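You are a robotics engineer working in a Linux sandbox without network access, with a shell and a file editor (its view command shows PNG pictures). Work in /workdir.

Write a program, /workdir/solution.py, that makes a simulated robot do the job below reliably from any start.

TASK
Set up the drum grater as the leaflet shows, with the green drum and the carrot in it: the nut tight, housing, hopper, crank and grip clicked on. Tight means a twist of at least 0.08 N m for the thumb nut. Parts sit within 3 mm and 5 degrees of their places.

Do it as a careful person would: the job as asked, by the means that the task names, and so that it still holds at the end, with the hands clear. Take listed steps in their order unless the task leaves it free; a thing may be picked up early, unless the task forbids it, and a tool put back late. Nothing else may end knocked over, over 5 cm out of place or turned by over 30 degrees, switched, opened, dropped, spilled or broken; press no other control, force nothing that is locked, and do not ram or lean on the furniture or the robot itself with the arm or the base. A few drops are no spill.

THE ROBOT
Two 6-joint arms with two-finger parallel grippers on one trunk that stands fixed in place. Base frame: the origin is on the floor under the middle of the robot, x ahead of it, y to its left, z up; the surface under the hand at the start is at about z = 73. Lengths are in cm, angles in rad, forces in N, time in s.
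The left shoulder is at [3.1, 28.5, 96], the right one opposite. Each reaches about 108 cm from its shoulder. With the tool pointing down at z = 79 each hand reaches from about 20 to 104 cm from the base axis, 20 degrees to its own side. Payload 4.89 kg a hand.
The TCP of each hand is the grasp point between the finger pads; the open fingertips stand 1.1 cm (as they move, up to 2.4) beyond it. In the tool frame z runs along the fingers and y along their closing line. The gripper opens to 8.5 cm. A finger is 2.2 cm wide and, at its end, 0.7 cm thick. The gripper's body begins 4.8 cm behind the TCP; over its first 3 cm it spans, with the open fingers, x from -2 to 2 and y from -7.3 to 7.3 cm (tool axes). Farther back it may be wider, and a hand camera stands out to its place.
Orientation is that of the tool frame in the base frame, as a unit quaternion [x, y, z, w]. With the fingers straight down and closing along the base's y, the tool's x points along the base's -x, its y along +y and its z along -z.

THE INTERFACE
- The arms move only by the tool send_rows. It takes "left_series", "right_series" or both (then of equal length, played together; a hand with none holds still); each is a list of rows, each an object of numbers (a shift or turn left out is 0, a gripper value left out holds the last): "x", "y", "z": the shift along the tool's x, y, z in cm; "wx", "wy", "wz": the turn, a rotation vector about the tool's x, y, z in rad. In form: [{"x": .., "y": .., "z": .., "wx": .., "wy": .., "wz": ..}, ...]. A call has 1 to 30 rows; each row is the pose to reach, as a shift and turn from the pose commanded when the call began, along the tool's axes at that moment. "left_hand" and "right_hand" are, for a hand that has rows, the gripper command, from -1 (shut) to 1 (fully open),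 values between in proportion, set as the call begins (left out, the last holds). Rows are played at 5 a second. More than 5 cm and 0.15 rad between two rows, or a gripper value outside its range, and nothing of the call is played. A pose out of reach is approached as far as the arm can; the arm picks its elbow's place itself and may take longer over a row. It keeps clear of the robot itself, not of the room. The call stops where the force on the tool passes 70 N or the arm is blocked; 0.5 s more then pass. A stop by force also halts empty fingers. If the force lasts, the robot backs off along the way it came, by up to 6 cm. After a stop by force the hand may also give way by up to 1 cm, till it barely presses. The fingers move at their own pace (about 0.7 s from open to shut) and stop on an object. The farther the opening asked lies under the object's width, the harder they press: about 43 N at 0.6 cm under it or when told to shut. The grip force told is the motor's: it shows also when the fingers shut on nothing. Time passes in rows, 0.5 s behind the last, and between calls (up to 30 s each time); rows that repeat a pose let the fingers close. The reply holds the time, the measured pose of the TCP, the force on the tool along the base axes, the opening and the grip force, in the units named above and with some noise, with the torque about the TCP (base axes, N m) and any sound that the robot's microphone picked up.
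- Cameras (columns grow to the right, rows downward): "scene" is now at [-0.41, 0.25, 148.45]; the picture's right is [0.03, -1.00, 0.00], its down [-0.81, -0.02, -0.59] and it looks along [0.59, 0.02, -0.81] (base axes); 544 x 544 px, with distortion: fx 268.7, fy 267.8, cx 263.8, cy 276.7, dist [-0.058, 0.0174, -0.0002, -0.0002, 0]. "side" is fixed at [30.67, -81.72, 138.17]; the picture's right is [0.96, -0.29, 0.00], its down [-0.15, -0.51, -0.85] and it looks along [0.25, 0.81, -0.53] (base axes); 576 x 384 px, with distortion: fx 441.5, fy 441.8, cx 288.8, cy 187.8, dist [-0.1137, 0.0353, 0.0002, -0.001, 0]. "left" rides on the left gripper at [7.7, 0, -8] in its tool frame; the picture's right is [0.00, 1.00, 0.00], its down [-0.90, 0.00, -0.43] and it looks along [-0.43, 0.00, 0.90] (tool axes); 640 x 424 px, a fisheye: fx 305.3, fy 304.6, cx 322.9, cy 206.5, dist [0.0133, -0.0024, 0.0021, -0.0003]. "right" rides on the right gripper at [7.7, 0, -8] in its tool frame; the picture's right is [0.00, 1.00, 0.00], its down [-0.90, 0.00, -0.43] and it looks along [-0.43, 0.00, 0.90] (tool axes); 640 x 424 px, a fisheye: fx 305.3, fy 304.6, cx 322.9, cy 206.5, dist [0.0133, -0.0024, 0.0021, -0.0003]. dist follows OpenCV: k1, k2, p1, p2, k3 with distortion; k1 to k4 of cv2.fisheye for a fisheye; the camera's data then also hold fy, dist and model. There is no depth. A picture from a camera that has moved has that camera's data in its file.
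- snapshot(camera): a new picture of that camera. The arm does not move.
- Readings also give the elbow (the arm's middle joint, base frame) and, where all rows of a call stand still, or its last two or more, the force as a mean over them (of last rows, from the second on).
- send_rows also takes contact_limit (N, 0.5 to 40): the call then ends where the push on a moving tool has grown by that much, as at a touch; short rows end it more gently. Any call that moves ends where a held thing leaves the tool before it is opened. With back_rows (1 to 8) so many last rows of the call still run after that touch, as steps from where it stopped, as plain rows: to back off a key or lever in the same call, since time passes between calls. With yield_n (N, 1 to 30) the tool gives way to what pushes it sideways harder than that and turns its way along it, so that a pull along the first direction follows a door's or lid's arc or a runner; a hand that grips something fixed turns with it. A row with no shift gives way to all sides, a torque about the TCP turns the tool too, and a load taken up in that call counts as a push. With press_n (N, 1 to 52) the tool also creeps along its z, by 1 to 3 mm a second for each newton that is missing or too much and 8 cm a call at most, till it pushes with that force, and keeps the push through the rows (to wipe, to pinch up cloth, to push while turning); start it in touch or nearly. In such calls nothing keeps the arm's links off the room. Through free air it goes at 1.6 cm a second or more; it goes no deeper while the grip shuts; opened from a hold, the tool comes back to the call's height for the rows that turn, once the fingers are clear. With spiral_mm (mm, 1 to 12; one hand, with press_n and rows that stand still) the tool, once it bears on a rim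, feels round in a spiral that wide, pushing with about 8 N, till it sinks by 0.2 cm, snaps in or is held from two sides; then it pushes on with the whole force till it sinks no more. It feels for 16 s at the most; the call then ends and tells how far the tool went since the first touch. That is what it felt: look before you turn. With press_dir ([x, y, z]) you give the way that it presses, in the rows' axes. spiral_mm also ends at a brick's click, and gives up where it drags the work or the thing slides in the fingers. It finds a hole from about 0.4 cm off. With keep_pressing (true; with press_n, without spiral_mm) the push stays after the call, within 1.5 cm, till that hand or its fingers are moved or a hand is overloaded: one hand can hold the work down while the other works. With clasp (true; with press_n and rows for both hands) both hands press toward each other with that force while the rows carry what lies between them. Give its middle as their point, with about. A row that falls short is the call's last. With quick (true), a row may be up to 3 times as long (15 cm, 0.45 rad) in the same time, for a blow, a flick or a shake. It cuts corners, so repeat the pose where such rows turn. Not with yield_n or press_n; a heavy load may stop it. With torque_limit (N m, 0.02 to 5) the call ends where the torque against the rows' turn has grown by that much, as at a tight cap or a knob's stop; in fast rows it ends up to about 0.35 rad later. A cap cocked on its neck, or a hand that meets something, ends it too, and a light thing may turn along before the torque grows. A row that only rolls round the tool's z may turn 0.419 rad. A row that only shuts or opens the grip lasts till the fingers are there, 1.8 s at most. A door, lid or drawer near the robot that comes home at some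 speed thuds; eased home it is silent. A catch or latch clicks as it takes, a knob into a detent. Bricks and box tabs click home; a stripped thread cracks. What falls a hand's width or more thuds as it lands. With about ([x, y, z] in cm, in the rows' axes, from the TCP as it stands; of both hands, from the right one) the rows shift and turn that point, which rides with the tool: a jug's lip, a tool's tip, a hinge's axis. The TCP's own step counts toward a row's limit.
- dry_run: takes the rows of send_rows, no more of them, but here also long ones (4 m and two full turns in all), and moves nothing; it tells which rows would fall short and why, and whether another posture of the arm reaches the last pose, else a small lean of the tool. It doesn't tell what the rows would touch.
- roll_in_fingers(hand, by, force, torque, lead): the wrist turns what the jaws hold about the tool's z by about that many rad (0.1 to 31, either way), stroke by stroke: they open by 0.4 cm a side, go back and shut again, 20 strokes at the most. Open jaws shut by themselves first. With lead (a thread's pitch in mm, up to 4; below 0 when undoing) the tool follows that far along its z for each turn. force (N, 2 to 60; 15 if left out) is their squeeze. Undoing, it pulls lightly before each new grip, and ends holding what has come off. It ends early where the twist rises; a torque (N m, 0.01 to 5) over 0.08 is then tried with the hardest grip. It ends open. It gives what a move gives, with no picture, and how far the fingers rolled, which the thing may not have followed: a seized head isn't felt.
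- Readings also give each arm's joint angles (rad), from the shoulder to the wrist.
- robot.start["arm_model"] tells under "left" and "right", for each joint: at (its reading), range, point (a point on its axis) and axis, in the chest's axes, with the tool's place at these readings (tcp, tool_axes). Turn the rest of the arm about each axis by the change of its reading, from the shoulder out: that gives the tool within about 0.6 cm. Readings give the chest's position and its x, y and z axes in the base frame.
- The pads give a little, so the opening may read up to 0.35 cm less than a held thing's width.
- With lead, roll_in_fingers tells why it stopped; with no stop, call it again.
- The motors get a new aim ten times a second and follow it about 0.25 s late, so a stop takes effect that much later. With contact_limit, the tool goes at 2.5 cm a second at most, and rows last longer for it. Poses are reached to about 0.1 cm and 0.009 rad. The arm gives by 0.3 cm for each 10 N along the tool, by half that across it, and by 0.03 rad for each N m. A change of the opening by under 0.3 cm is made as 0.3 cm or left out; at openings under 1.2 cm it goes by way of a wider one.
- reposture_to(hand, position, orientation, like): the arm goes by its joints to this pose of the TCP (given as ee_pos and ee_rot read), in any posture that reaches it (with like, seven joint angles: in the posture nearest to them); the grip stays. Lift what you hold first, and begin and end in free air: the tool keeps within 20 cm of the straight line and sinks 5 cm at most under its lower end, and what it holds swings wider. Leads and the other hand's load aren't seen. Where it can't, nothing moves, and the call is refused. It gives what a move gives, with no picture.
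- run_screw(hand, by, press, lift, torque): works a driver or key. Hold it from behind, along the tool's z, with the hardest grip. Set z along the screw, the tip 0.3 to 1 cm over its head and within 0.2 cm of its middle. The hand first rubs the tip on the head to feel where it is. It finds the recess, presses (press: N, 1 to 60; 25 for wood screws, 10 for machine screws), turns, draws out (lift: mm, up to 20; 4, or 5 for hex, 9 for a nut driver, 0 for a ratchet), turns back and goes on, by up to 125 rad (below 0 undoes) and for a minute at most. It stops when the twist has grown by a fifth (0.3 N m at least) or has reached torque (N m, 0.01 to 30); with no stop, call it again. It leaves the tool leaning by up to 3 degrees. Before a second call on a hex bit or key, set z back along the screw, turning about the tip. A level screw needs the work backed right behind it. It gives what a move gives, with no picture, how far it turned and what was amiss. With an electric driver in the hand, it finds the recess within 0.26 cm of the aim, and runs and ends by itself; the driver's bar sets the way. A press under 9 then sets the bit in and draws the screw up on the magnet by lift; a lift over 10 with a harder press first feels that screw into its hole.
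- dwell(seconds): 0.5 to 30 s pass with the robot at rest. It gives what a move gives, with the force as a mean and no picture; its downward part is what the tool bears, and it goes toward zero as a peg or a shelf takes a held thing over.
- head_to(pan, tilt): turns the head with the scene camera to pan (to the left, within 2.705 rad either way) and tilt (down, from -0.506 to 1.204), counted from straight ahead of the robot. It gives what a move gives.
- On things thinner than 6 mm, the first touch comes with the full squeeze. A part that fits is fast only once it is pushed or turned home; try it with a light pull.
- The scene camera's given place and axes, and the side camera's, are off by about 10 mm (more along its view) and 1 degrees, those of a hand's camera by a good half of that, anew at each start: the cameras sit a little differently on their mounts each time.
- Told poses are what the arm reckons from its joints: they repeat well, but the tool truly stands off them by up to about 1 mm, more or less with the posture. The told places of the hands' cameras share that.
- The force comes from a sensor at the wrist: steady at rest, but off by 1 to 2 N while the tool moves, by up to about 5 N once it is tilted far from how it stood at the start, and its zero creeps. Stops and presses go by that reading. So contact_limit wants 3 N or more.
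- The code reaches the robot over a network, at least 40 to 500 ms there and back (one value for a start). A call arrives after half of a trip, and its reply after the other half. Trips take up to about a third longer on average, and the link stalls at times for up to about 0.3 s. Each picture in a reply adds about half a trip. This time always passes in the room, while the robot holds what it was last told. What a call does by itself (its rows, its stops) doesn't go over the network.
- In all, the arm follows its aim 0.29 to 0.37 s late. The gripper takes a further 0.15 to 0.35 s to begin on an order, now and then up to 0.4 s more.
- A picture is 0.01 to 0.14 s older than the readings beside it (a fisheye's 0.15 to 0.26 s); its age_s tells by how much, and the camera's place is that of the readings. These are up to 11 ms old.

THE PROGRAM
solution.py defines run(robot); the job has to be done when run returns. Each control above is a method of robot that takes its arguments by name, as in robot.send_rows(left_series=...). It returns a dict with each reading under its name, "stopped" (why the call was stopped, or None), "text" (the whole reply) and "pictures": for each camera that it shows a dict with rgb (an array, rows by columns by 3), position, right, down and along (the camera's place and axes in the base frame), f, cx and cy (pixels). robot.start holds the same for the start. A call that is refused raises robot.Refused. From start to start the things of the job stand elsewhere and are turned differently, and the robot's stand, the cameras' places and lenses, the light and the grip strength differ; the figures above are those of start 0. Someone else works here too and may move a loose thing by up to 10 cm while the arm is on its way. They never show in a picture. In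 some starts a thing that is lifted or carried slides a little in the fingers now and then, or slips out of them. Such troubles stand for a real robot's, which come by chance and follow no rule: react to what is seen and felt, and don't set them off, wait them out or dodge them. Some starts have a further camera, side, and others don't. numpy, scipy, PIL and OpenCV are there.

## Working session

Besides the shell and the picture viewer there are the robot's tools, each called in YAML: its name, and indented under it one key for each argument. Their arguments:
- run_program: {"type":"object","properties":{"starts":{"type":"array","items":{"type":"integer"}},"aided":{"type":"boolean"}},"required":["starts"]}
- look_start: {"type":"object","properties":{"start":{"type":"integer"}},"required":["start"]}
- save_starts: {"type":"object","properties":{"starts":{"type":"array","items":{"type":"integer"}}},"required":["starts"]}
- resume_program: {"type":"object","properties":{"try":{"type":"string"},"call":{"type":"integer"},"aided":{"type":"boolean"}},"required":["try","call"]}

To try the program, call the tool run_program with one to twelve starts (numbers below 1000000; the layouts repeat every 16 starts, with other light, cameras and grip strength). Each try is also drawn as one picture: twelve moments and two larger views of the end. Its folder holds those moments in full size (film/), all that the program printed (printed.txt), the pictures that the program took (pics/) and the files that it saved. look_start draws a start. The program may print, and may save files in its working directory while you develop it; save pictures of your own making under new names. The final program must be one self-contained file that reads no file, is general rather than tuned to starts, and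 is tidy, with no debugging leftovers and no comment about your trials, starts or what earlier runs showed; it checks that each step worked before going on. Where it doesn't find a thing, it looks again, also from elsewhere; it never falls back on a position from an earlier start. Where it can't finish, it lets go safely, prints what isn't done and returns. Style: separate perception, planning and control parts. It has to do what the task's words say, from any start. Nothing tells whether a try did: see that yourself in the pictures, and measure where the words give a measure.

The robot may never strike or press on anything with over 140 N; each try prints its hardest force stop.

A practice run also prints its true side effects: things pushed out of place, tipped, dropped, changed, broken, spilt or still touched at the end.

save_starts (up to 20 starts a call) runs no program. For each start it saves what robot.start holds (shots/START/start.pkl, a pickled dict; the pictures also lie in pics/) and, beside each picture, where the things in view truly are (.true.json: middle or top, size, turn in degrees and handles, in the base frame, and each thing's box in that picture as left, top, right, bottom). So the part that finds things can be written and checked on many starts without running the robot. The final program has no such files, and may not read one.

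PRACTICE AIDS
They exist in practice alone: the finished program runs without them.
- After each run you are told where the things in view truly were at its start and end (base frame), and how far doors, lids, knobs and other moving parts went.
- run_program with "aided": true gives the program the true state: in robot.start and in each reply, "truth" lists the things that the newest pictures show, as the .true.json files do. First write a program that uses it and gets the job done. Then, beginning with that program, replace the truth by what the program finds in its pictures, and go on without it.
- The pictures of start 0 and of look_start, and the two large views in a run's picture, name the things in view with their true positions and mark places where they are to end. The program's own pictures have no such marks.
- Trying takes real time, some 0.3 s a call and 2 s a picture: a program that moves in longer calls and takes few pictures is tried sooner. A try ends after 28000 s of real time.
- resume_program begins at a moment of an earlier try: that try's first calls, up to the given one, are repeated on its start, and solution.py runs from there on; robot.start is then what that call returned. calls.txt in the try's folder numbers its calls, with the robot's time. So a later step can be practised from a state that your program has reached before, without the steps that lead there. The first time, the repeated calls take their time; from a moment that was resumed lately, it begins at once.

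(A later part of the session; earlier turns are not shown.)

```bash
cd /workdir; cat src/46_transfer.py src/44_grasp.py
```

```text
class Seat:
    """The place of a part: on which other part, where on it, and how it goes there.

    The part moves along its own z axis, in the given sense, and overlaps its base over the last 'lead' cm.
    It may have to click in, or be let go some cm above its place."""

    def __init__(self, base, at, lead, sense=-1, clicks=False, drop=0.0, play=0.35, hands=HANDS):
        self.base, self.at, self.lead, self.sense = base, at, lead, sense
        self.clicks, self.drop, self.play, self.hands = clicks, drop, play, hands
        self.backed = base in ('drum', 'crank')   # the left hand has to steady the drum for it

    def home(self, world):
        base = world.where(self.base)
        if self.base == 'drum':
            base = nearest_twin('drum', base, SEATS['drum'].home(world))
        return base @ self.at

    def release(self, world):
        """The pose at which the fingers let the part go."""
        return self.home(world) @ shift(0, 0, self.drop)

    def way(self, world):
        return self.sense * self.home(world)[:3, 2]

    def miss(self, world, T):
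        """How far a pose is from home: short of it along the way, to the side, and in tilt."""
        local = inverse(self.home(world)) @ T
        return -self.sense * local[2, 3], np.hypot(*local[:2, 3]), angle_between(local[:3, 2], Z)

    def begun(self, world, T):
        """Whether a part at this pose is at least partly in its seat."""
        if self.base not in world.fitted:
            return False
        short, aside, tilt = self.miss(world, T)
        return -0.8 < short < self.lead + self.drop and aside < 0.7 and tilt < 15 * DEG


SEATS = {   # in the leaflet's order
    'bowl': Seat('stand', shift(-7.48, 0, PLATE_TOP), 0.5),
    'housing': Seat('stand', HOUSING_ON_STAND, 1.95, clicks=True),
    'drum': Seat('housing', pose(axes(X, -Z), (-5.2, 0, 0)), 11.6, sense=1, hands=('left',)),
    'bush': Seat('drum', shift(0, 0, 8.85), 3.95, play=0.85, hands=('right',)),
    'crank': Seat('drum', shift(0, 0, 10.6), 2.2, clicks=True, hands=('right',)),
    'nut': Seat('drum', shift(0, 0, 11.8), 1.0, hands=('right',)),
    'grip': Seat('crank', shift(6.4, 0, 0.75), 2.05, clicks=True, hands=('right',)),
    'hopper': Seat('housing', shift(0, 0, 7.04), 1.2, clicks=True),
    'carrot': Seat('housing', shift(0, 0, 2.6), 2.7, drop=5.4, play=0.7),
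    'pusher': Seat('housing', shift(0, 0, 6.18), 4.45, play=0.7),
}
BACK_OFF = 5.0    # how far the open hand stands back before and after a hold
STANDOFF = 2.0    # how far a part stands before its base when it is lined up


def seated_pose(world, name):
    """The pose of a part exactly in its seat, turned there as it is now as far as the seat allows."""
    home, T = SEATS[name].home(world), world.poses[name]
    return home @ turn(Z * roll_to(home, T)) if name in ('drum', 'crank') else nearest_twin(name, home, T)


def true_up(world):
    """Takes the fitted parts to lie exactly in their seats, so that plans do not hang on errors of measurement."""
    for name in world.fitted[1:]:
        world.move(name, seated_pose(world, name))


class Hold:
    """A grasp at one place: the tool's pose there, how wide the fingers may open, and the way that leads the part there."""

    def __init__(self, hand, grasp, tool, opening, part, way=-Z):
        self.hand, self.grasp, self.tool, self.opening, self.part, self.way = hand, grasp, tool, opening, part, way

    def moved_with(self, name, T):
        """The tool's pose for the same hold on the part at a slightly different pose."""
        return nearest_twin(name, T, self.part) @ inverse(self.part) @ self.tool


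class Site:
    """All holds of one hand on a part at one pose, by grasp and by twin, with their costs.

    A hold's clearance is checked only when a plan asks for that hold."""

    def __init__(self, space, name, T, way=-Z, travel=4.0, grasps=None, slacks=(2.2, 1.4, 0.9), upright=0.7):
        self.space, self.T, self.way, self.travel, self.slacks = space, T, way, travel, slacks
        self.grasps = grasps or grasps_of(name)
        self.tools = T @ twins(name) @ np.array([g.tool for g in self.grasps])[:, None]
        q = space.arm.solve(self.tools)
        cost = strain(q) + 0.04 * np.abs(q - space.world.joints[space.hand]).sum(axis=1)
        self.cost = cost.reshape(self.tools.shape[:2]) + upright * (1 + self.tools[..., 2, 2])
        for tools, grasp, cost in zip(self.tools, self.grasps, self.cost):
            lowest = (tools[:, 2, :3] @ gripper_corners(round(grasp.width, 1)).T).min(axis=1) + tools[:, 2, 3]
            cost[np.isnan(cost) | (tools[:, 2, 2] > 0.12) | (lowest < space.world.level - BOARD_THICK)] = np.inf
        for hand, tool in space.world.balked:
            near = np.linalg.norm(self.tools[..., :3, 3] - tool[:3, 3], axis=2) < BACK_OFF + 2
            self.cost += 1.5 * (hand == space.hand) * near * (np.sum(self.tools[..., :3, :3] * tool[:3, :3], axis=(2, 3)) > 2.85)
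        self.openings = np.full(self.cost.shape, np.nan)

    def check(self, g):
        """Checks the cheapest hold with a grasp; tells whether that had been done before."""
        if np.isnan(self.openings[g]).all():
            self.cost[g, self.space.fingers_blocked(self.tools[g], self.grasps[g].width)] = np.inf
        k = self.cost[g].argmin()
        if not np.isnan(self.openings[g, k]):
            return True
        if np.isinf(self.cost[g, k]):
            return False
        grasp, G = self.grasps[g], self.tools[g, k]
        drawn = [shift(-self.way * d) @ G for d in np.linspace(0, self.travel, 2 + int(self.travel / 3))]
        closed = self.space.along([drawn], grasp.width)[0][0]
        options = [(np.inf, 0.0)]
        for slack in self.slacks if closed > 0.05 else ():
            room = self.space.along([[G @ shift(0, 0, -d) for d in (0, BACK_OFF / 2, BACK_OFF)]], grasp.opening(slack))[0][0]
            if room > 0.05:
                options.append((0.4 * (self.slacks[0] - slack) + tightness(min(room, closed)), grasp.opening(slack)))
            if room >= min(0.6, closed):
                break
        extra, self.openings[g, k] = min(options)
        self.cost[g, k] += extra
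        return False

    def hold(self, g):
        k = self.cost[g].argmin()
        return Hold(self.space.hand, self.grasps[g], self.tools[g, k], self.openings[g, k], self.T, self.way)

    def holds(self):
        """(cost, hold) for the free holds, the cheapest first; of grasps that are much alike only the best."""
        extra = np.array([grasp.cost for grasp in self.grasps])
        while np.isfinite((self.cost.min(axis=1) + extra).min()):
            g = (self.cost.min(axis=1) + extra).argmin()
            if self.check(g):
                yield self.cost[g].min() + extra[g], self.hold(g)
                extra[[self.grasps[g].resembles(grasp) for grasp in self.grasps]] = np.inf

    def best(self):
        """The cheapest free hold, or None."""
        return next(self.holds(), (np.inf, None))[1]


def seat_site(space, name, grasps=None, at=None):
    """The holds that bring a part into its seat, or that take it at a pose in which it is there already."""
    seat, world = SEATS[name], space.world
    T, travel = (seat.release(world), seat.lead + STANDOFF) if at is None else (at, 0.0)
    site = Site(space, name, T, seat.way(world), travel, grasps, (1.6, 1.0, 0.5), 0.2)
    drawn_back = strain(space.arm.solve(shift(-site.way * (travel + 1.5)) @ site.tools))
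    site.cost += np.nan_to_num(drawn_back, nan=3.0).reshape(site.cost.shape) / 2
    if name == 'nut':   # the farther the hand can turn it, the better
        reach = np.isfinite(site.cost).mean(axis=1)
        site.cost += (np.array([2.0 * (g.tilt > 5) for g in site.grasps]) + 0.8 / (reach + 0.01) - 0.8)[:, None]
    if name == 'crank':   # it clicks on only under a push through its hub
        site.cost[[g.width < 1.5 for g in site.grasps]] = np.inf
    return site


def steadying_hold(world):
    """The left hand's hold on the drum in the housing."""
    world = copy.copy(world)
    world.held, world.joints = dict.fromkeys(HANDS), {hand: world.arms[hand].solve(PARKED[hand])[0] for hand in HANDS}
    return seat_site(Space(world, 'left', ['drum']), 'drum', at=SEATS['drum'].home(world)).best()


def seat_space(world, hand, name):
    """The room that a hand has at a part's seat, where the other one has made way or steadies the drum."""
    hold = SEATS[name].backed and not world.steadying and steadying_hold(world)
    if hold:
        world = world.posed(hold)
        world.steadying = True
    return Space(world, hand, [name], making_way=True)


def push_hold(world, name):
    """The best of pushes_on for a part in its seat, as a hold."""
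    without, slacks = (['crank', 'grip'], (2.0, 1.5)) if name == 'grip' else ([name], (0.0,))
    options = []
    for hand in HANDS:
        if not world.busy(hand):
            space = Space(world, hand, without, making_way=True)
            site = Site(space, name, seated_pose(world, name), travel=0.0, grasps=pushes_on(name), slacks=slacks, upright=0.2)
            site.cost[site.tools[..., 2, 0] < -0.1] += 1.0   # better with the camera on top
            options += itertools.islice(site.holds(), 1)
    return min(options, key=lambda option: option[0], default=(np.inf, None))[1]


def resting_poses(world, name, ups=None):
    """(cost, pose) for ways to set a part down, at the roomiest place on each third of the board."""
    shape, poses = SHAPES[name], []
    ups = ups or RESTS[name][:SAFE_RESTS.get(name, 3)]
    tree = cKDTree(np.concatenate([carry(T, thing.skin)[:, :2] for thing, T in world.things([name])]))
    spots = board_points(world.board)
    room = np.minimum(np.minimum(tree.query(spots[:, :2])[0], 1 - world.off_board(spots)), 10)
    merit = room - 0.05 * np.hypot(spots[:, 0] - 55, spots[:, 1])
    spots = [spots[third[merit[third].argmax()]] for third in np.array_split(np.arange(len(spots)), 3)]
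    for spot, (rank, up) in itertools.product(spots, enumerate(ups)):
        level = turn(swing(up, Z) if up[2] > -0.999 else X * np.pi)
        for a in np.arange(0, 2 * np.pi / (shape.folds if abs(up[2]) > 0.999 else 1), np.pi / 4):
            R = (turn(Z * a) @ level)[:3, :3]
            rise = -((shape.corners - shape.centre) @ R[2]).min()
            T = pose(R, spot + Z * rise - R @ shape.centre)
            outline = carry(T, shape.corners)
            if tree.query(outline[:, :2])[0].min() > 1.5 and world.off_board(outline).max() < -0.5:
                poses.append((0.6 * min(rank, 2), T))
    return poses


def resting_hold(space, name, grasp):
    """The best hold for setting down a part that is held with a grasp, if need be just as it hangs, or None."""
    level = [T for _, T in sorted(resting_poses(space.world, name), key=lambda rest: rest[0])]
    hanging = [shift(0, 0, 0.8) @ T for _, T in resting_poses(space.world, name, [-grasp.tool[:3, 2]])]
    for T in level + hanging:
        hold = Site(space, name, T, grasps=[grasp]).best()
        if hold:
            return hold
    return None


def free_turn(space, tool, axis, centre, opening):
    """How far back and how far on the open hand can turn about an axis, as two angles."""
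    ends = []
    for sense in (-1, 1):
        angles = sense * np.arange(0, 5.6, 0.1)
        q = space.arm.solve([shift(axis * 1.0) @ turn(axis * a, centre) @ tool for a in angles])
        fine = (np.abs(np.diff(q, axis=0)).max(axis=1) < 0.35) & (space.clearance(q[1:], opening) > 0.02) & (q[1:, 2] > 0.3)
        ends.append(angles[np.append(fine, False).argmin()])
    return max(ends[0], ends[1] - 5.6), ends[1]


SAFE_RESTS = {'bowl': 1, 'housing': 4, 'drum': 1, 'bush': 2, 'crank': 1, 'nut': 2}
SET_DOWN_COST, HANDOVER_COST = 3.0, 4.0
FACING = {'left': -65 * DEG, 'right': 65 * DEG}   # the headings with which the hands face each other


def showing_poses(world, hand):
    """Tool poses in which a hand holds a part out to the other one, over the free front of the board."""
    spot = carry(world.board, np.array([-4.0, -14.0, 24.0]))
    return [pose(axes(slanted(FACING[hand], slant * DEG), X), spot) @ turn(Z * roll * DEG)
            for slant, roll in itertools.product((45, 75, 10), (0, 90, 180, 270))]


def plan_handover(world, name, giver, grasp):
    """How the other hand can take a part over for its seat: (cost, the giver's hold, the taker's hold), or None."""
    taker, opening = other(giver), grasp.opening(1.0)
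    afterwards = copy.copy(world)
    afterwards.held, afterwards.steadying = dict.fromkeys(HANDS), False
    seating = seat_site(seat_space(afterwards, taker, name), name)
    wanted = [Grasp(hold.grasp.tool, hold.grasp.width, hold.grasp.tilt, cost) for cost, hold in itertools.islice(seating.holds(), 6)]
    options = []
    for tool in showing_poses(world, giver):
        effort = strain(world.arms[giver].solve(tool))[0]
        if not wanted or not effort < 1.0:
            continue
        show = Hold(giver, grasp, tool, opening, tool @ inverse(grasp.tool))
        site = Site(Space(world.posed(show), taker, [name]), name, show.part, travel=0.0, grasps=wanted, slacks=(1.6, 1.0), upright=0.2)
        site.cost[site.tools[..., :3, 2] @ tool[:3, 2] > 0.35] = np.inf
        cost, take = next(site.holds(), (np.inf, None))
        if take:
            away = [[tool @ shift(0, 0, -d) for d in (0, BACK_OFF / 2, BACK_OFF)]]
            room = Space(world.posed(take), giver, [name]).along(away, opening)[0][0]
            if room > 0.2:
                options.append((cost + effort + tightness(room), show, take))
    return min(options, key=lambda option: option[0], default=None)


class Routes:
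    """The ways in which a part can get from where it lies to its seat: directly, by setting it down, or from hand to hand.

    A place is (cost of stopping there, {hand: site}). Costs start as hopeful guesses and are checked as routes use them."""

    def __init__(self, world, name):
        self.world, self.name = world, name
        self.spaces = {hand: Space(world, hand, [name], making_way=True) for hand in HANDS if not world.busy(hand)}
        self.grasp_costs = np.array([g.cost for g in grasps_of(name)])
        self.places = [self.place(0, world.poses[name], -lifting_way(world, name)),
                       (0, {hand: seat_site(seat_space(world, hand, name), name) for hand in SEATS[name].hands})]
        self.givers = [other(hand) for hand in SEATS[name].hands if other(hand) in self.spaces]
        self.handovers, self.handed_from = {}, {}

    def place(self, stop, T, way=-Z):
        return stop, {hand: Site(space, self.name, T, way) for hand, space in self.spaces.items()}

    def add_stops(self):
        self.places += [self.place(SET_DOWN_COST + extra, T) for extra, T in resting_poses(self.world, self.name)]

    def handover(self, giver, grasp):
        if (giver, grasp) not in self.handovers:
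            self.handovers[giver, grasp] = plan_handover(self.world, self.name, giver, grasp) if len(self.handovers) < 16 else None
        return self.handovers[giver, grasp]

    def check_handover(self, i):
        """Finds the hold by which to take the part from a place in order to hand it over."""
        options = [(np.inf, None)]
        for giver in self.givers:
            for cost, hold in itertools.islice(self.places[i][1][giver].holds(), 5):
                if self.handover(giver, hold.grasp):
                    options.append((cost + HANDOVER_COST + self.handover(giver, hold.grasp)[0], hold))
                    break
        self.handed_from[i] = min(options, key=lambda option: option[0])

    def cheapest(self):
        """The cheapest route's cost and its first move: the hold to take the part by, and where to leave it.

        That is a hold to set it down by, 'seat' or 'other hand'."""
        while True:
            costs = np.array([[sites[hand].cost.min(axis=1) if hand in sites else self.grasp_costs + np.inf for hand in HANDS]
                              for _, sites in self.places])
            takes = costs + self.grasp_costs
            moves = takes.reshape(len(costs), 1, -1) + costs.reshape(len(costs), -1)
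            lengths = moves.min(axis=2) + [stop for stop, _ in self.places]
            handed = takes[:, [hand in self.givers for hand in HANDS]].min(axis=(1, 2), initial=np.inf) + HANDOVER_COST + 1
            for i, (cost, _) in self.handed_from.items():
                handed[i] = cost
            by_hand = handed < lengths[:, 1]
            lengths[by_hand, 1] = handed[by_hand]
            totals, before = dijkstra(np.where(np.isfinite(lengths), lengths + 1e-6, 0), indices=0, return_predecessors=True)
            if not np.isfinite(totals[1]):
                return np.inf, None, None
            checked, to = True, 1
            while to:
                i = before[to]
                if to == 1 and by_hand[i]:
                    if i not in self.handed_from:
                        checked = False
                        self.check_handover(i)
                    move = self.handed_from[i][1], 'other hand'
                else:
                    hand, g = divmod(moves[i, to].argmin(), len(self.grasp_costs))
                    take, leave = (self.places[k][1][HANDS[hand]] for k in (i, to))
                    checked = all([take.check(g), leave.check(g), checked])
                    move = take.hold(g), 'seat' if to == 1 else leave.hold(g)
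                to = i
            if checked:
                return totals[1], *move


def plan_transfer(world, name):
    """The cost of bringing a loose part to its seat, the hold to take it by, and where to leave it."""
    routes = Routes(world, name)
    plan = routes.cheapest()
    if plan[0] > SET_DOWN_COST + 2 and any(site.best() for site in routes.places[0][1].values()):
        routes.add_stops()
        plan = routes.cheapest()
    return plan


class Grasp:
    """A way to hold a part: the tool's pose in the part's frame, and the part's width between the pads."""

    def __init__(self, tool, width, tilt, cost):
        self.tool, self.width, self.tilt, self.cost = tool, width, tilt, cost

    def opening(self, slack):
        return min(WIDEST, self.width + slack)

    def resembles(self, grasp):
        return self.width == grasp.width and angle_between(self.tool[:3, 2], grasp.tool[:3, 2]) < 20 * DEG


def pinches(point, closing, approach, width, tilts, depths, cost=0.0, sides=(0.0,)):
    """Grasps at a point, tilted about the closing line, with the fingertips some depth past the point."""
    closing, grasps = unit(closing), []
    for tilt, depth, side, flip in itertools.product(tilts, depths, sides, (1, -1)):
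        z = turn(closing * tilt * DEG)[:3, :3] @ unit(approach)
        x = np.cross(closing, z)
        tcp = np.array(point) - z * (fingertip(width) - depth) + x * side * np.sign(tilt)
        if tilt or not side:
            grasps.append(Grasp(pose(axes(z, x * flip), tcp), width, abs(tilt),
                                cost + 0.6 * (1 - depth / depths[0]) + 0.5 * abs(side)))
    return grasps


@functools.lru_cache(maxsize=None)
def grasps_of(name):
    """The grasps of a part, up to turns that leave it the same, in which only the pads touch it."""
    every, half = range(-165, 181, 15), range(-90, 91, 15)
    wall = unit([0.36, 0, 0.93])
    grasps = {
        'bowl': lambda: (pinches([4.02, 0, 3.15], np.cross(Y, wall), -wall, 0.4, (0, 15, -15, 30, -30), (0.9,))
                         + pinches([0, 0, 0.9], Y, Z, 7.0, (0, 15, -15), (0.5,), 3.0)),
        'housing': lambda: ([g for c in (X, Y) for z in (6.4, 5.0) for g in
                             pinches([0, 0, z], c, -Z, 3.96, range(-135, 136, 15), (1.3, 0.7), 0.2 * (6.4 - z))]
                            + pinches([0.48, 0, -4.2], X, Z, 3.66, range(-120, 121, 15), (0.8,), 1.0)
                            + [g for c in (Y, Z) for x in (-3.3, 3.65) for g in
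                               pinches([x, 0, 0], c, -X * np.sign(x), 6.04, range(-90, 91, 30), (1.0,), 1.0)]),
        'drum': lambda: [g for a in np.arange(-45, 45, 7.5) * DEG for c in [np.array([-np.sin(a), np.cos(a), 0])] for g in (
            pinches([0, 0, -0.2], c, np.cross(c, Z), 5.76, (0,), (1.3,))
            + pinches([0, 0, 0.45], c, Z, 5.76, (0, 30, -30, 60, -60), (0.45,), 0.8, (0, 0.6, -0.6))
            + pinches([0, 0, 4.5], c, np.cross(c, Z), 5.18, (0, 30, -30), (1.0,), 1.0))],
        'bush': lambda: (pinches([0, 0, 1.3], Y, -Z, 3.18, every, (0.26,), 0, (0, 0.7, -0.7))
                         + pinches([0, 0, 1.2], Y, -Z, 3.18, every, (0.7,), 0.3)
                         + pinches([0, 0, 0.35], Y, Z, 2.3, (0, 15, -15), (0.3,), 0.5)
                         + pinches([0, 0, 0.8], Z, -X, 1.59, (0,), (0.9,), 1.0)),
        'crank': lambda: (pinches([0, 0, 0.65], Y, -Z, 1.96, every, (0.42, 0.2), 0, (0, 0.7, -0.7))
                          + pinches([3.4, 0, 0.35], Y, -Z, 0.98, every, (0.2,), 1.5)
                          + pinches([3.4, 0, 0.35], Z, -Y, 0.7, every, (0.4,), 1.5)),
        'nut': lambda: (pinches([0, 0, 0.7], Y, -Z, 2.84, every, (0.4, 0.2), 0, (0, 0.7, -0.7))
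                        + pinches([0, 0, 0.87], Z, -X, 1.75, (0,), (0.9,), 1.0)),
        'grip': lambda: pinches([0, 0, 2.0], Y, -Z, 2.14, every, (0.7, 0.35)),
        'hopper': lambda: (pinches([0, 0, 3.4], Y, -Z, 5.8, every, (1.2, 0.7))
                           + pinches([0, 0, 0.6], Y, Z, 4.68, range(-60, 61, 15), (0.5,), 0.5)
                           + pinches([0, 2.58, 3.0], unit([0, 0.956, -0.293]), [0, -0.293, -0.956], 0.35, (0, 20, -20), (0.7,), 1.5)),
        'carrot': lambda: (pinches([0, 0, 2.9], Y, -Z, 2.86, half, (0.6,))
                           + pinches([0, 0, 1.8], Y, -Z, 2.86, every, (0.9, 0.5), 0.5)),
        'pusher': lambda: (pinches([0, 0, 5.3], Y, -Z, 3.18, half, (0.9, 0.5))
                           + [g for c in (Y, X + Y) for g in pinches([0, 0, 7.5], c, -Z, 2.64, (0,), (0.8,), 0.3)]
                           + pinches([0, 0, 3.3], Y, -Z, 3.18, every, (0.9,), 0.5)),
    }[name]()
    skin = SHAPES[name].skin

    def only_pads(g):
        local = carry(inverse(g.tool), skin)
        return (box_distance(local, gripper_boxes(round(g.width, 1))[4:]).min() > 0.15
                and box_distance(local, gripper_boxes(round(g.opening(1.0), 1))).min() > 0.05)

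    return [g for g in grasps if only_pads(g)]


def pushes_on(name):
    """Grasps that make a part click on without trusting to friction.

    The fingers' ends stand just short of its rim or hub; the grip is squeezed together with the crank."""
    return {
        'housing': lambda: (pinches([0.48, 0, 8.24], Y, -Z, 2.93, (0,), (-0.4,))
                            + pinches([0, 0, 8.24], X, -Z, 2.93, (0,), (-0.4,), 0.5)),
        'hopper': lambda: pinches([0, 0, 3.57], Y, -Z, 4.8, (0,), (-0.4,)),
        'crank': lambda: [g for tilt in (15, 30, 45, 60) for c in (Y, X + Y, X - Y, X) for g in
                          pinches([0, 0, 1.19], c, -Z, 1.25, (tilt, -tilt), (-0.5,), tilt / 60, (1.1,))],
        'grip': lambda: pinches([0, 0, 1.43], Z, -X, 4.3, (0,), (0.9,)),
    }[name]()


def twins(name):
    folds = SHAPES[name].folds
    return np.array([turn(Z * 2 * np.pi * k / folds) for k in range(folds)])
```

```bash
cd /workdir; cat src/70_survey.py; cat dev/run_dev.py dev/sum.sh dev/part.sh
```

```text
PLAY = {   # how far a fitted part may be off its seat: along its axes, and about them
    'housing': (0.05, 0.004),
    'drum': ((0.06, 0.06, 0.04), (0.01, 0.01, 0.1)),
    'crank': ((0.04, 0.04, 0.08), (0.008, 0.008, 0.2)),
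}


class Scout:
    """Moves the cameras and tells the world what they find."""

    def __init__(self, body):
        self.body, self.world = body, body.world
        self.views = []
        self.last_seen = {}   # by name, near which point a part got lost
        self.unconfirmed = {}   # by name, where a search has found a part that has not yet been seen from nearby
        self.refuted = {name: [] for name in SEATS}
        self.vain_searches = 0
        self.gripped = {}   # by hand, how its part lay in the fingers when they shut or when it last slid
        self.usual_fit = {}   # by hand, how good a fit its own camera gives of that

    def look(self, hand, point, distance, heading, slant):
        """A picture of a point from about this side and this far, or None if the camera cannot get there."""
        world = self.world
        wishes = sorted(itertools.product((0, 12, -12, 25, -25, 45, -45, 70, -70), (0, 8, -8, 16, 26), (0, 3, 7, 12), (0, 40, -40, 90, -90)),
                        key=lambda w: abs(w[0]) / 25 + abs(w[1]) / 10 + w[2] / 4 + abs(w[3]) / 50)
        tools = np.array([camera_at(point, slanted(heading + h * DEG, slant + s * DEG), distance + d, r * DEG) for h, s, d, r in wishes])
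        q = world.arms[hand].solve(tools)
        space = Space(world, hand)
        usable = [i for i in np.nonzero(strain(q) < 0.9)[0][:250]]
        tries = 0
        for i in usable:
            if tries < 4 and space.clearance(q[i], world.gaps[hand], world.held[hand])[0] > 1.5:
                tries += 1
                try:
                    self.body.travel(hand, tools[i])
                except Setback as setback:
                    if str(setback) != 'no free path':
                        raise
                    continue
                return self.body.picture(hand)
        return None

    def heading_from(self, hand, point):
        arm = self.world.arms[hand]
        x, y, _ = point - arm.base * arm.mirror
        return np.arctan2(y, x)

    def find_stand(self):
        """Finds the stand from afar."""
        body, world = self.body, self.world
        for hand in HANDS:
            body.park(hand)
        views = []
        for x, y in ((62, 10), (75, 22), (50, 25), (68, -5)):
            for hand, side in zip(HANDS, (1, -1)):
                point = np.array([x, y * side, world.level])
                views += filter(None, [self.look(hand, point, 40, -0.8 * side, 28 * DEG)])
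            fit, T = locate_stand(views, world.level)
            if fit > (0.65 if len(views) <= 2 else SURE):
                break
        else:
            raise Setback('the stand is not to be seen')
        world.board = world.poses['stand'] = T
        for view in views:
            view.balance(board_points(world.board))
        self.views = views

    def survey(self):
        """Pictures of the whole work place, and close ones of the stand, which set the cameras' mounts right."""
        body, world = self.body, self.world
        world.poses['pot'] = world.stand @ shift(48, 29, -BOARD_THICK)
        world.poses['leaflet'] = world.stand @ shift(-25, 16, -BOARD_THICK)
        ahead = np.arctan2(world.stand[1, 1], world.stand[0, 1])
        close = []
        for hand, side in zip(HANDS, (-1, 1)):
            body.park(other(hand))
            for x, y in ((31, -13), (31, 10), (10, 12), (10, -14)):
                point = carry(world.stand, np.array([x * side - 2.0, y, 0]))
                heading = (ahead + self.heading_from(hand, point)) / 2
                self.views += filter(None, [self.look(hand, point, 27, heading, 20 * DEG)])
            point = carry(world.stand, np.array([-3.0, 0, 3]))
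            for around, slant, distance in ((-45, 35, 20), (15, 12, 21), (75, 42, 19)):
                close += filter(None, [self.look(hand, point, distance, ahead + side * around * DEG, slant * DEG)])
        self.views += close
        stand = refine(SHAPES['stand'], world.stand, self.views[:2] + close, ROUGH, UPRIGHT, calibrate=True)
        world.board = world.poses['stand'] = refine(SHAPES['stand'], stand, self.views, FINE, UPRIGHT, calibrate=True)
        world.level = world.board[2, 3]

    def take_stock(self):
        """Finds the leaflet and all loose parts."""
        world = self.world
        fit, T = locate_leaflet(world, self.views)
        if fit > LIKELY:
            world.poses['leaflet'] = T
        for name in LOOSE_PARTS:
            fit, T = locate(world, name, self.views, work_spots(world))
            if fit > LIKELY:
                world.poses[name] = T
                if name in RESTING_ON:
                    world.poses[name.split()[-1] + ' rack:' + name] = rack_under(world, name)

    def lose(self, name):
        """Notes that a part is not where it was thought to be."""
        T = self.world.poses.pop(name)
        if name in self.unconfirmed:
            self.refuted[name].append(self.unconfirmed.pop(name))
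        else:
            self.last_seen[name] = carry(T, SHAPES[name].centre)

    def hunt(self, name):
        """Searches for a part in new pictures: near where it was last, then everywhere."""
        world, seat = self.world, SEATS[name]
        rounds = [[carry(world.board, np.array([x, y, 0.0])) for x in xs for y in ys]
                  for xs, ys in (((-33, -12, 8, 29), (-13, 11)), ((-45, -22, -2, 18, 38), (-20, 16)))]
        if name in self.last_seen:
            rounds.insert(0, [self.last_seen[name] + np.array([x, y, 0]) for x, y in ((-5, 6), (-5, -6), (6, 0))])
        near_seat = np.linalg.norm(self.last_seen.get(name, np.inf) - seat.home(world)[:3, 3]) < 12
        in_seat = [shift(-seat.way(world) * d) @ seat.home(world) for d in np.linspace(0, seat.lead + seat.drop, 4)]
        if near_seat and self.vain_searches < 2:
            views = self.look_at_seat(name, 20 * DEG)
            self.measure_base(name, views)
            fit, T = settle(name, in_seat, views, world.blockers(name))[0]
            if fit > LIKELY and seat.begun(world, T):
                world.poses[name] = T
                return
        for n, points in enumerate(rounds if self.vain_searches < 2 else []):
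            views = []
            for point in points:
                hand = self.free_hand(point)
                point = np.array([*point[:2], world.level])
                views += filter(None, [self.look(hand, point, 27, self.heading_from(hand, point) + 0.5 * (n % 2), 15 * DEG)])
            fit, T = locate(world, name, views, work_spots(world, points, 20), guesses=in_seat, refuted=self.refuted[name])
            if fit > SURE or fit > LIKELY and (n or self.vain_searches):
                world.poses[name] = T
                if not seat.begun(world, T):
                    self.unconfirmed[name] = T
                return
        self.vain_searches += 1
        raise Setback(f'the {name} is not to be seen')

    def free_hand(self, point):
        """The free hand nearest to a point; the other one makes way."""
        hand = min((h for h in HANDS if not self.world.busy(h)), key=lambda h: point[1] * self.world.arms[h].mirror[1])
        self.body.park(other(hand))
        return hand

    def examine(self, hand, name):
        """Measures a loose part from nearby; gives the pictures."""
        world, shape = self.world, SHAPES[name]
        T = world.poses[name]
        middle = carry(T, shape.centre)
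        heading = self.heading_from(hand, middle)
        self.body.park(other(hand))
        views = [self.look(hand, middle, 15 + 0.6 * shape.radius, heading + side * 50 * DEG, 32 * DEG) for side in (-1, 1)]
        views = [view for view in views if view]
        if not views:
            raise Setback(f'no camera gets near the {name}')
        fit, found = locate(world, name, views, [middle[:2]], 3.0, [T, T @ turn(X * np.pi, shape.centre)])
        if fit < LIKELY:
            self.lose(name)
            raise Setback(f'the {name} was moved')
        self.unconfirmed.pop(name, None)
        found = min(ends_swapped(name, found), key=lambda P: angle_between(P[:3, 2], T[:3, 2]))
        world.poses[name] = measure_lying(world, name, found, views)
        return views

    def review(self, name, views):
        """Looks whether the loose parts round one of them are still in their places; tells whether any was moved."""
        world, moved = self.world, False
        for neighbour in LOOSE_PARTS:
            T = world.poses.get(neighbour)
            if T is None or neighbour == name or neighbour in world.fitted or apart(T, world.poses[name])[0] > 20:
                continue
            centre = SHAPES[neighbour].centre
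            if best_views(views, carry(T, centre), 1) and settle(neighbour, [T], views, world.blockers(neighbour))[0][0] < 0.25:
                fit, found = locate(world, neighbour, views, work_spots(world, [T[:3, 3]], 14))
                if fit > SURE and len(best_views(views, carry(found, centre), 2)) == 2:
                    world.poses[neighbour], moved = found, True
        return moved

    def confirm(self, name, views):
        """Checks by the last of some views that a loose part is still in its place, and measures it by all."""
        world, shape = self.world, SHAPES[name]
        T = world.poses[name]
        blockers = in_the_way(world.blockers(name), views, carry(T, shape.centre), shape.radius)
        seen = refine(shape, T, views[-1:], FINE, stiffness(0.1, 0.02), blockers)
        if quality(shape, seen, views[-1:], blockers) < 0.3 or not alike(name, T, seen, 0.35, 8 * DEG):
            raise Setback(f'the {name} was moved')
        world.poses[name] = measure_lying(world, name, T, views)

    def fit_held(self, hand, views, start, shifts, turns):
        """(quality, pose) of a held part near a pose, within spreads across, along the closing line, and along the sight."""
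        world = self.world
        name, tool = world.held[hand][0], self.body.tool(hand)
        blockers = in_the_way(world.blockers(name), views, tool[:3, 3], SHAPES[name].radius)
        if len(views) > 1:
            blockers.append((gripper_shape(round(world.gaps[hand], 1)), tool))
        pads = carry(tool, Z * 1.5)
        prior = stiffness(shifts, turns, axes(pads - views[0].camera[:3, 3], tool[:3, 0]))
        T = refine(SHAPES[name], start, views, COARSE, prior, blockers, pivot=carry(inverse(start), pads))
        return quality(SHAPES[name], T, views, blockers), T

    def fit_unslid(self, hand, views):
        return self.fit_held(hand, views, self.body.tool(hand) @ self.gripped[hand],
                             (0.08, 0.05, 0.025 * len(views)), (0.008, 0.015, 0.012))

    def fit_slid(self, hand, views):
        tool, name = self.body.tool(hand), self.world.held[hand][0]
        guesses = [tool @ self.gripped[hand]] + slid_candidates(name, tool, self.gripped[hand], self.world.gaps[hand], views)
        return max((self.fit_held(hand, views, T, (0.4, 0.1, 0.4), (0.05, 0.3, 0.05)) for T in guesses), key=lambda r: r[0])

    def follow_held(self, hand, views):
        """Measures how the part lies in the fingers; tells whether that is still about as it was."""
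        name, tool = self.world.held[hand][0], self.body.tool(hand)
        expected = tool @ self.gripped[hand]
        fit, T = self.fit_unslid(hand, views)
        if fit < self.usual_fit[hand] - 0.1 or not alike(name, expected, T, 0.2, 3 * DEG):
            best = self.fit_slid(hand, views)
            fit, T = best if best[0] > fit + 0.08 else (fit, T)
        self.world.held[hand] = name, inverse(tool) @ T
        return fit > 0.3 and alike(name, expected, T, 0.45, 6 * DEG)

    def find_held(self, hand):
        """Finds out with both hands' cameras how a part lies in the fingers; tells whether it was seen there."""
        body, world = self.body, self.world
        name = world.held[hand][0]
        body.park(other(hand))
        tools = showing_poses(world, hand)
        q = world.arms[hand].solve(tools)
        body.travel(hand, tools[np.nanargmin(strain(q) + 0.2 * np.abs(q - world.joints[hand]).sum(axis=1))], margin=2.4)
        middle = carry(world.where(name), SHAPES[name].centre)
        views = list(filter(None, [self.look(other(hand), middle, 16 + SHAPES[name].radius, FACING[other(hand)], 65 * DEG)]))
        views.insert(0, body.picture(hand))
        unslid, slid = self.fit_unslid(hand, views), self.fit_slid(hand, views)
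        fit, T = slid if slid[0] > unslid[0] + 0.03 else unslid
        self.gripped[hand] = inverse(body.tool(hand)) @ T
        self.usual_fit[hand] = self.fit_unslid(hand, views[:1])[0]
        world.held[hand] = name, self.gripped[hand]
        return fit > LIKELY

    def measure_stand(self, views):
        """Measures the stand anew, which a push may have shifted; gives the quality of the fit."""
        world = self.world
        shape = SHAPES['stand with housing' if 'housing' in world.fitted else 'stand']
        blockers = in_the_way(world.blockers('stand', 'housing') if 'housing' in world.fitted else world.blockers('stand'),
                              views, carry(world.stand, shape.centre), shape.radius)
        T = refine(shape, world.stand, views, COARSE, stiffness((0.15, 0.15, 0.08), (0.001, 0.001, 0.008)), blockers)
        fit = quality(shape, T, views, blockers)
        if fit < LIKELY + 0.05 and not any(world.held.values()):
            found = relocate_stand(world, shape, views, [] if len(world.fitted) > 1 else blockers)
            fit, T = found if found[0] > max(LIKELY, fit + 0.1) else (fit, T)
        world.move('stand', T)
        return fit

    def check_stand(self):
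        """Looks whether the stand is still in its place."""
        point = carry(self.world.stand, np.array([-3.0, 0, 3]))
        hand = self.free_hand(point)
        views = [self.look(hand, point, 28, self.heading_from(hand, point) + side * 30 * DEG, 35 * DEG) for side in (-1, 1)]
        if any(views):
            self.measure_stand([view for view in views if view])

    def measure_fitted(self, name, views, shifts, turns, shortfalls=(0,)):
        """Measures a part that lies within some spreads of its seat, however rolled; gives the quality of the fit."""
        world, shape = self.world, SHAPES[name]
        T, expected, way = world.poses[name], seated_pose(world, name), SEATS[name].way(world)
        blockers = in_the_way(world.blockers(name), views, carry(T, shape.centre), shape.radius)
        fits = [refine(shape, shift(-short * way) @ T, views, COARSE, stiffness(shifts, turns, T[:3, :3]), blockers, expected,
                       pivot=shape.centre * Z) for short in shortfalls]
        fit, T = max(((quality(shape, T, views, blockers) - 0.1 * short, T) for T, short in zip(fits, shortfalls)), key=lambda r: r[0])
        if fit > 0.2:
            world.move(name, T)
        return fit

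    def measure_base(self, name, views):
        """Measures the parts that lead from the stand to a part's seat."""
        base = SEATS[name].base
        if base == 'stand':
            self.measure_stand(views)
        else:
            self.measure_base(base, views)
            self.measure_fitted(base, views, *PLAY[base])

    def look_at_seat(self, name, aside=0.0):
        """Pictures that show how far a part is in its seat."""
        world = self.world
        home = SEATS[name].home(world)
        middle = carry(home, Z * 6.0 if name == 'drum' else SHAPES[name].centre)
        ahead = np.arctan2(world.stand[1, 1], world.stand[0, 1]) + aside
        hand = 'left' if name == 'bowl' else 'right'
        self.body.park(other(hand))
        sides = ((0, 0), (90, 6)) if name == 'carrot' else ((-10, 45), (-70, 45)) if name == 'bowl' else ((10, 55), (70, 55))
        views = [self.look(hand, middle, 17, ahead + around * DEG, slant * DEG) for around, slant in sides]
        return [view for view in views if view]

    def measure_in_seat(self, name, views):
        """Measures a part that lies in its seat or a little short of it; gives the quality of the fit."""
        self.measure_base(name, views)
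        fit = self.measure_fitted(name, views, 0.3, (0.05, 0.05, 0.1), (0, 0.4, 0.8))
        return 1.5 * fit if name == 'drum' else fit   # the housing hides most of the drum

    def standing_proud(self, name, views):
        """Whether the views show a part short of its seat by the way that it goes as it clicks."""
        return self.measure_in_seat(name, views) < 0.3 or SEATS[name].miss(self.world, self.world.poses[name])[0] > 0.12

    def seated(self, name, views):
        """Whether the views show a part in its seat."""
        world = self.world
        fit = self.measure_in_seat(name, views)
        short, aside, tilt = SEATS[name].miss(world, world.poses[name])
        if fit < 0.2:
            self.lose(name)
        return fit > 0.3 and np.hypot(short, aside) < SEATS[name].play and tilt < 0.3 * SEATS[name].play


# ---- development harness
import pickle,time,os,sys,traceback
from PIL import Image
np.set_printoptions(precision=3,suppress=True,linewidth=200)
LOG=open('log.txt','w'); _print=print; IMS=[]
def print(*a):
    LOG.write(' '.join(f'{x:.3f}' if isinstance(x,float) else str(x) for x in a)+'\n'); LOG.flush()
def overlay(view,items,sz=240,pad=20):
    tr=[Trace(s,T,view,3,b) for s,T,b in items]
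    px=np.concatenate([t.pixels for t in tr])
    if len(px)==0: return np.zeros((sz,sz,3),np.uint8)
    centre=(px.min(0)+px.max(0))/2; half=(px.max(0)-px.min(0)).max()/2+pad
    k=sz/(2*half); M=np.array([[k,0,sz/2-k*centre[0]],[0,k,sz/2-k*centre[1]]])
    im=cv2.warpAffine(view.rgb,M,(sz,sz),flags=cv2.INTER_CUBIC)
    for t in tr:
        g,f=t.match(1.0)
        for p,q in zip(t.pixels@M[:,:2].T+M[:,2],f):
            cv2.circle(im,(int(p[0]*16),int(p[1]*16)),14,(0,255,0) if q>.25 else (0,90,255),-1,cv2.LINE_AA,4)
    return im[::-1,::-1].copy()
class Proxy:
    def __init__(s,robot): s.r=robot; s.n=0; s.start=robot.start; s.Refused=robot.Refused; s.raw=[]
    def __getattr__(s,k):
        f=getattr(s.r,k)
        def call(**kw):
            if time.time()-T0>CAP: raise TimeoutError('cap')
            r=f(**kw); s.n+=1
            if k=='snapshot':
                s.raw.append((s.n,kw['camera'],r['pictures'][kw['camera']],W.gaps.get(kw['camera']))); print(f'  #{s.n} pic',kw['camera']); r.get('heard') and print('  # heard in snapshot',r['heard']); return r
            h='right' if ('right_series' in kw or kw.get('hand')=='right') else 'left'
            opts={a:(np.round(b,2) if not isinstance(b,(str,bool)) else b) for a,b in kw.items() if 'series' not in a}
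            R=W.stand[:3,:3] if 'stand' in W.poses else np.eye(3)
            rows=len(kw.get(h+'_series',[]))
            known={'t','stopped','text','pictures','chest position','chest axes','head pan, tilt','truth'}
            extra={a:b for a,b in r.items() if a not in known and not a.startswith(('left','right','stopped'))}
            print(f'  #{s.n} t{r["t"]:.0f} {k if k!="send_rows" else ""} {h[0]}{rows}',' '.join(f'{a}={b}' for a,b in opts.items()),'F',np.round(np.array(r[h+'_force'])@R,1),'M',np.round(np.array(r[h+'_wrist_torque'])@R,2),'gap',r[h+'_finger_gap'],'P',carry(inverse(W.board),np.array(r[h+'_ee_pos'])).round(2) if len(opts) and 'stand' in W.poses else '',('LF %s %s LP %s'%(np.round(np.array(r['left_force'])@R,1),np.round(np.array(r['left_wrist_torque'])@R,2),carry(inverse(W.board),np.array(r['left_ee_pos'])).round(2))) if W.steadying and len(opts) else '',(r['stopped'] or '').replace('the force on the tool changed by as much as was asked','TOUCH').split('; the commanded')[0],extra or '')
            if os.path.exists('/workdir/dev/TEXT') and ('spiral_mm' in opts or k!='send_rows'): print('     ',[l for l in r['text'].split('\n') if not l.startswith(('left','right','chest','head','t:'))])
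            return r
        return call
def hook(cls,name,after):
    f=getattr(cls,name)
    def g(self,*a,**k):
        before={n:W.where(n) for n in list(W.poses)+[h[0] for h in W.held.values() if h]}
        r=f(self,*a,**k); after(r,before,*a,**k); return r
    setattr(cls,name,g)
def show(label,name,views,before,q=None,pic=True):
    T=W.where(name); B=nearest_twin(name,before[name],T) if name in before else T; R=W.stand[:3,:3]
    d=offset(B,T,SHAPES[name].centre); bl=in_the_way(W.blockers(name),views,T[:3,3],SHAPES[name].radius+3)
    print(f' {label} {name} im{len(IMS)} q','%.2f'%(quality(SHAPES[name],T,views,bl) if q is None else q),'moved',(d[:3]@R).round(2),(d[3:]@R/DEG).round(1),'at',carry(inverse(W.board),T[:3,3]).round(2))
    for v in views if pic else []:
        im=overlay(v,[(SHAPES[name],T,bl)]); cv2.putText(im,f'{len(IMS)} {label} {name}',(3,14),0,.5,(255,255,0),1,cv2.LINE_AA); IMS.append(im)
hook(Scout,'examine',lambda r,b,hand,name:show('examine',name,r,b))
hook(Scout,'confirm',lambda r,b,name,views:show('confirm',name,views[-1:],b))
hook(Scout,'follow_held',lambda r,b,hand,views:show('held' if r else 'SLID',W.held[hand][0],views,b))
_fs=Scout.fit_slid
def fs(self,hand,views):
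    r=_fs(self,hand,views); CUR['views']=views; u=self.fit_unslid(hand,views); d=offset(self.gripped[hand],inverse(W.tools[hand])@r[1],carry(inverse(self.gripped[hand]),Z*1.5))
    print(' fit_slid',len(views),'views unslid %.2f slid %.2f'%(u[0],r[0]),'by',d[:3].round(2),(d[3:]/DEG).round(0),'gap',W.gaps[hand]); return r
Scout.fit_slid=fs
hook(Scout,'find_held',lambda r,b,hand:show('FOUND' if r else 'NOTFOUND',W.held[hand][0],CUR['views'],b))
hook(Scout,'measure_fitted',lambda r,b,name,views,sh,tu,*a:show('fitted' if sh!=0.3 else 'seated',name,views[-1:] if sh!=0.3 else views,b,r,pic=sh==0.3 or name==CUR.get('base')))
hook(Scout,'measure_stand',lambda r,b,views:show('stand','stand',views[-1:],b,r,pic=CUR.get('base')=='stand'))
hook(Scout,'seated',lambda r,b,name,views:print(' SEATED',name,r,np.round(SEATS[name].miss(W,W.poses[name])*np.array([1,1,1/DEG]),2) if name in W.poses else 'lost'))
hook(Fitter,'advance',lambda r,b,hand,name,beyond:print(' advanced',name,'short',JOB.fitter.short_of(name)))
hook(Fitter,'slide_in',lambda r,b,hand,name:print(' slid in',name,r,'short',JOB.fitter.short_of(name)))
hook(Fitter,'push_harder',lambda r,b,hand,name,most:print(' CLICK',name,r,JOB.body.sounds,'grip force',JOB.body.reading['left_grasp_force'],JOB.body.reading['right_grasp_force']))
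hook(Fitter,'press_home',lambda r,b,name:print(' PRESSED HOME',name,r))
hook(Fitter,'squeeze_grip',lambda r,b:print(' SQUEEZED',r,JOB.body.sounds))
hook(Fitter,'screw_on',lambda r,b,hold,begun:print(' SCREWED',r,JOB.body.sounds,'short',JOB.fitter.short_of('nut')))
hook(Handler,'hand_over',lambda r,b,giver:print(' HANDED OVER by',giver,r))
hook(Scout,'hunt',lambda r,b,name:print(' HUNTED',name,carry(inverse(W.board),W.poses[name][:3,3]),W.poses[name][2,:3]))
hook(Scout,'review',lambda r,b,name,views:r and print(' REVIEW moved'))
hook(Handler,'pick',lambda r,b,name,hold,views:print(' picked',name,hold.hand,'tilt',hold.grasp.tilt,'w',hold.grasp.width,'open',hold.opening))
CUR={}; CAP=4200
def finish(proxy,body):
    pickle.dump(dict(raw=proxy.raw,mounts={h:m.error for h,m in body.mounts.items()}),open('raw.pkl','wb'))
    for k in range(0,len(IMS),40):
        ims=IMS[k:k+40]; S=np.zeros((240*-(-len(ims)//8),1920,3),np.uint8)
        for i,m in enumerate(ims): S[i//8*240:i//8*240+240,i%8*240:i%8*240+240]=m
        Image.fromarray(S).save(f'ov{k//40}.png')
def world_state(w): return dict(w.__dict__,arms={h:a.__dict__ for h,a in w.arms.items()})
def checkpoint(tag,proxy,body):
    print(f'== {tag} after call {proxy.n} real {time.time()-T0:.0f} cpu {time.process_time():.0f}')
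    pickle.dump(dict(world=world_state(W),mounts={h:m.error for h,m in body.mounts.items()},n=proxy.n),open(f'ck_{tag}.pkl','wb'))
def restore(path,proxy):
    D=pickle.load(open(path,'rb')); w=World.__new__(World); w.__dict__.update(D['world']); arms={}
    for h,d in w.arms.items(): arms[h]=Arm.__new__(Arm); arms[h].__dict__.update(d)
    w.arms=arms; w.__dict__.setdefault('balked',[])
    if 'board' not in w.__dict__:
        w.board=w.stand; w.level=w.board[2,3]; w.fitted=['stand','bowl','housing','drum']; w.poses['drum']=w.where('drum'); w.held['left']=None; w.steadying=True
    job=Job(proxy,w); proxy.n=D['n']
    for h in HANDS: job.body.mounts[h].error=D['mounts'][h]
    return job
_step=Job.step
def step(self,name):
    CUR['base']=SEATS[name].base; checkpoint(name,self.body.robot,self.body); _step(self,name)
Job.step=step
_init=Job.__init__
def init(self,robot,world=None):
    global W,JOB
    _init(self,robot,world); W=self.world; JOB=self
Job.__init__=init
_run=run
def run(robot):
    global T0
    proxy=Proxy(robot); T0=time.time()
    try:
        if not TODO: _run(proxy)
        else:
            job=restore(RESUME,proxy) if RESUME else Job(proxy)
            if not RESUME: job.prepare()
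            for name in TODO: job.step(name)
        checkpoint('end',proxy,JOB.body)
    except Exception:
        print(traceback.format_exc()); _print(traceback.format_exc()[-400:])
    finally:
        finish(proxy,JOB.body); _print('real',round(time.time()-T0),'cpu',round(time.process_time()))
#!/bin/bash
for r in "$@"; do echo "#### $r"; grep "^[^ ]\|SLID\|FOUND\|SEATED\|CLICK\|PRESSED\|SQUEEZED\|SCREWED\|HUNTED\|REVIEW\|HANDED\|pop\|thud\|picked" /workdir/runs/$r/log.txt | sed 's/  */ /g' | cut -c1-120; done
#!/bin/bash
# part.sh RUN FROM TO : log between two call numbers
awk -v a=$2 -v b=$3 '/^  #[0-9]/{n=substr($1,2)+0} n>=a&&n<=b' /workdir/runs/$1/log.txt | grep -v "fitted housing\|stand stand\| pic [lr]" | grep -v "^  #[0-9]* t[0-9]*  [lr][0-9]*  F .* P  *$" | sed 's/stopped in row//; s/ hand)/)/; s/press_dir=\[[^]]*\]//; s/contact_limit/cl/; s/  */ /g; s/ LP \[[^]]*\]//' | cut -c1-${4:-170}
```

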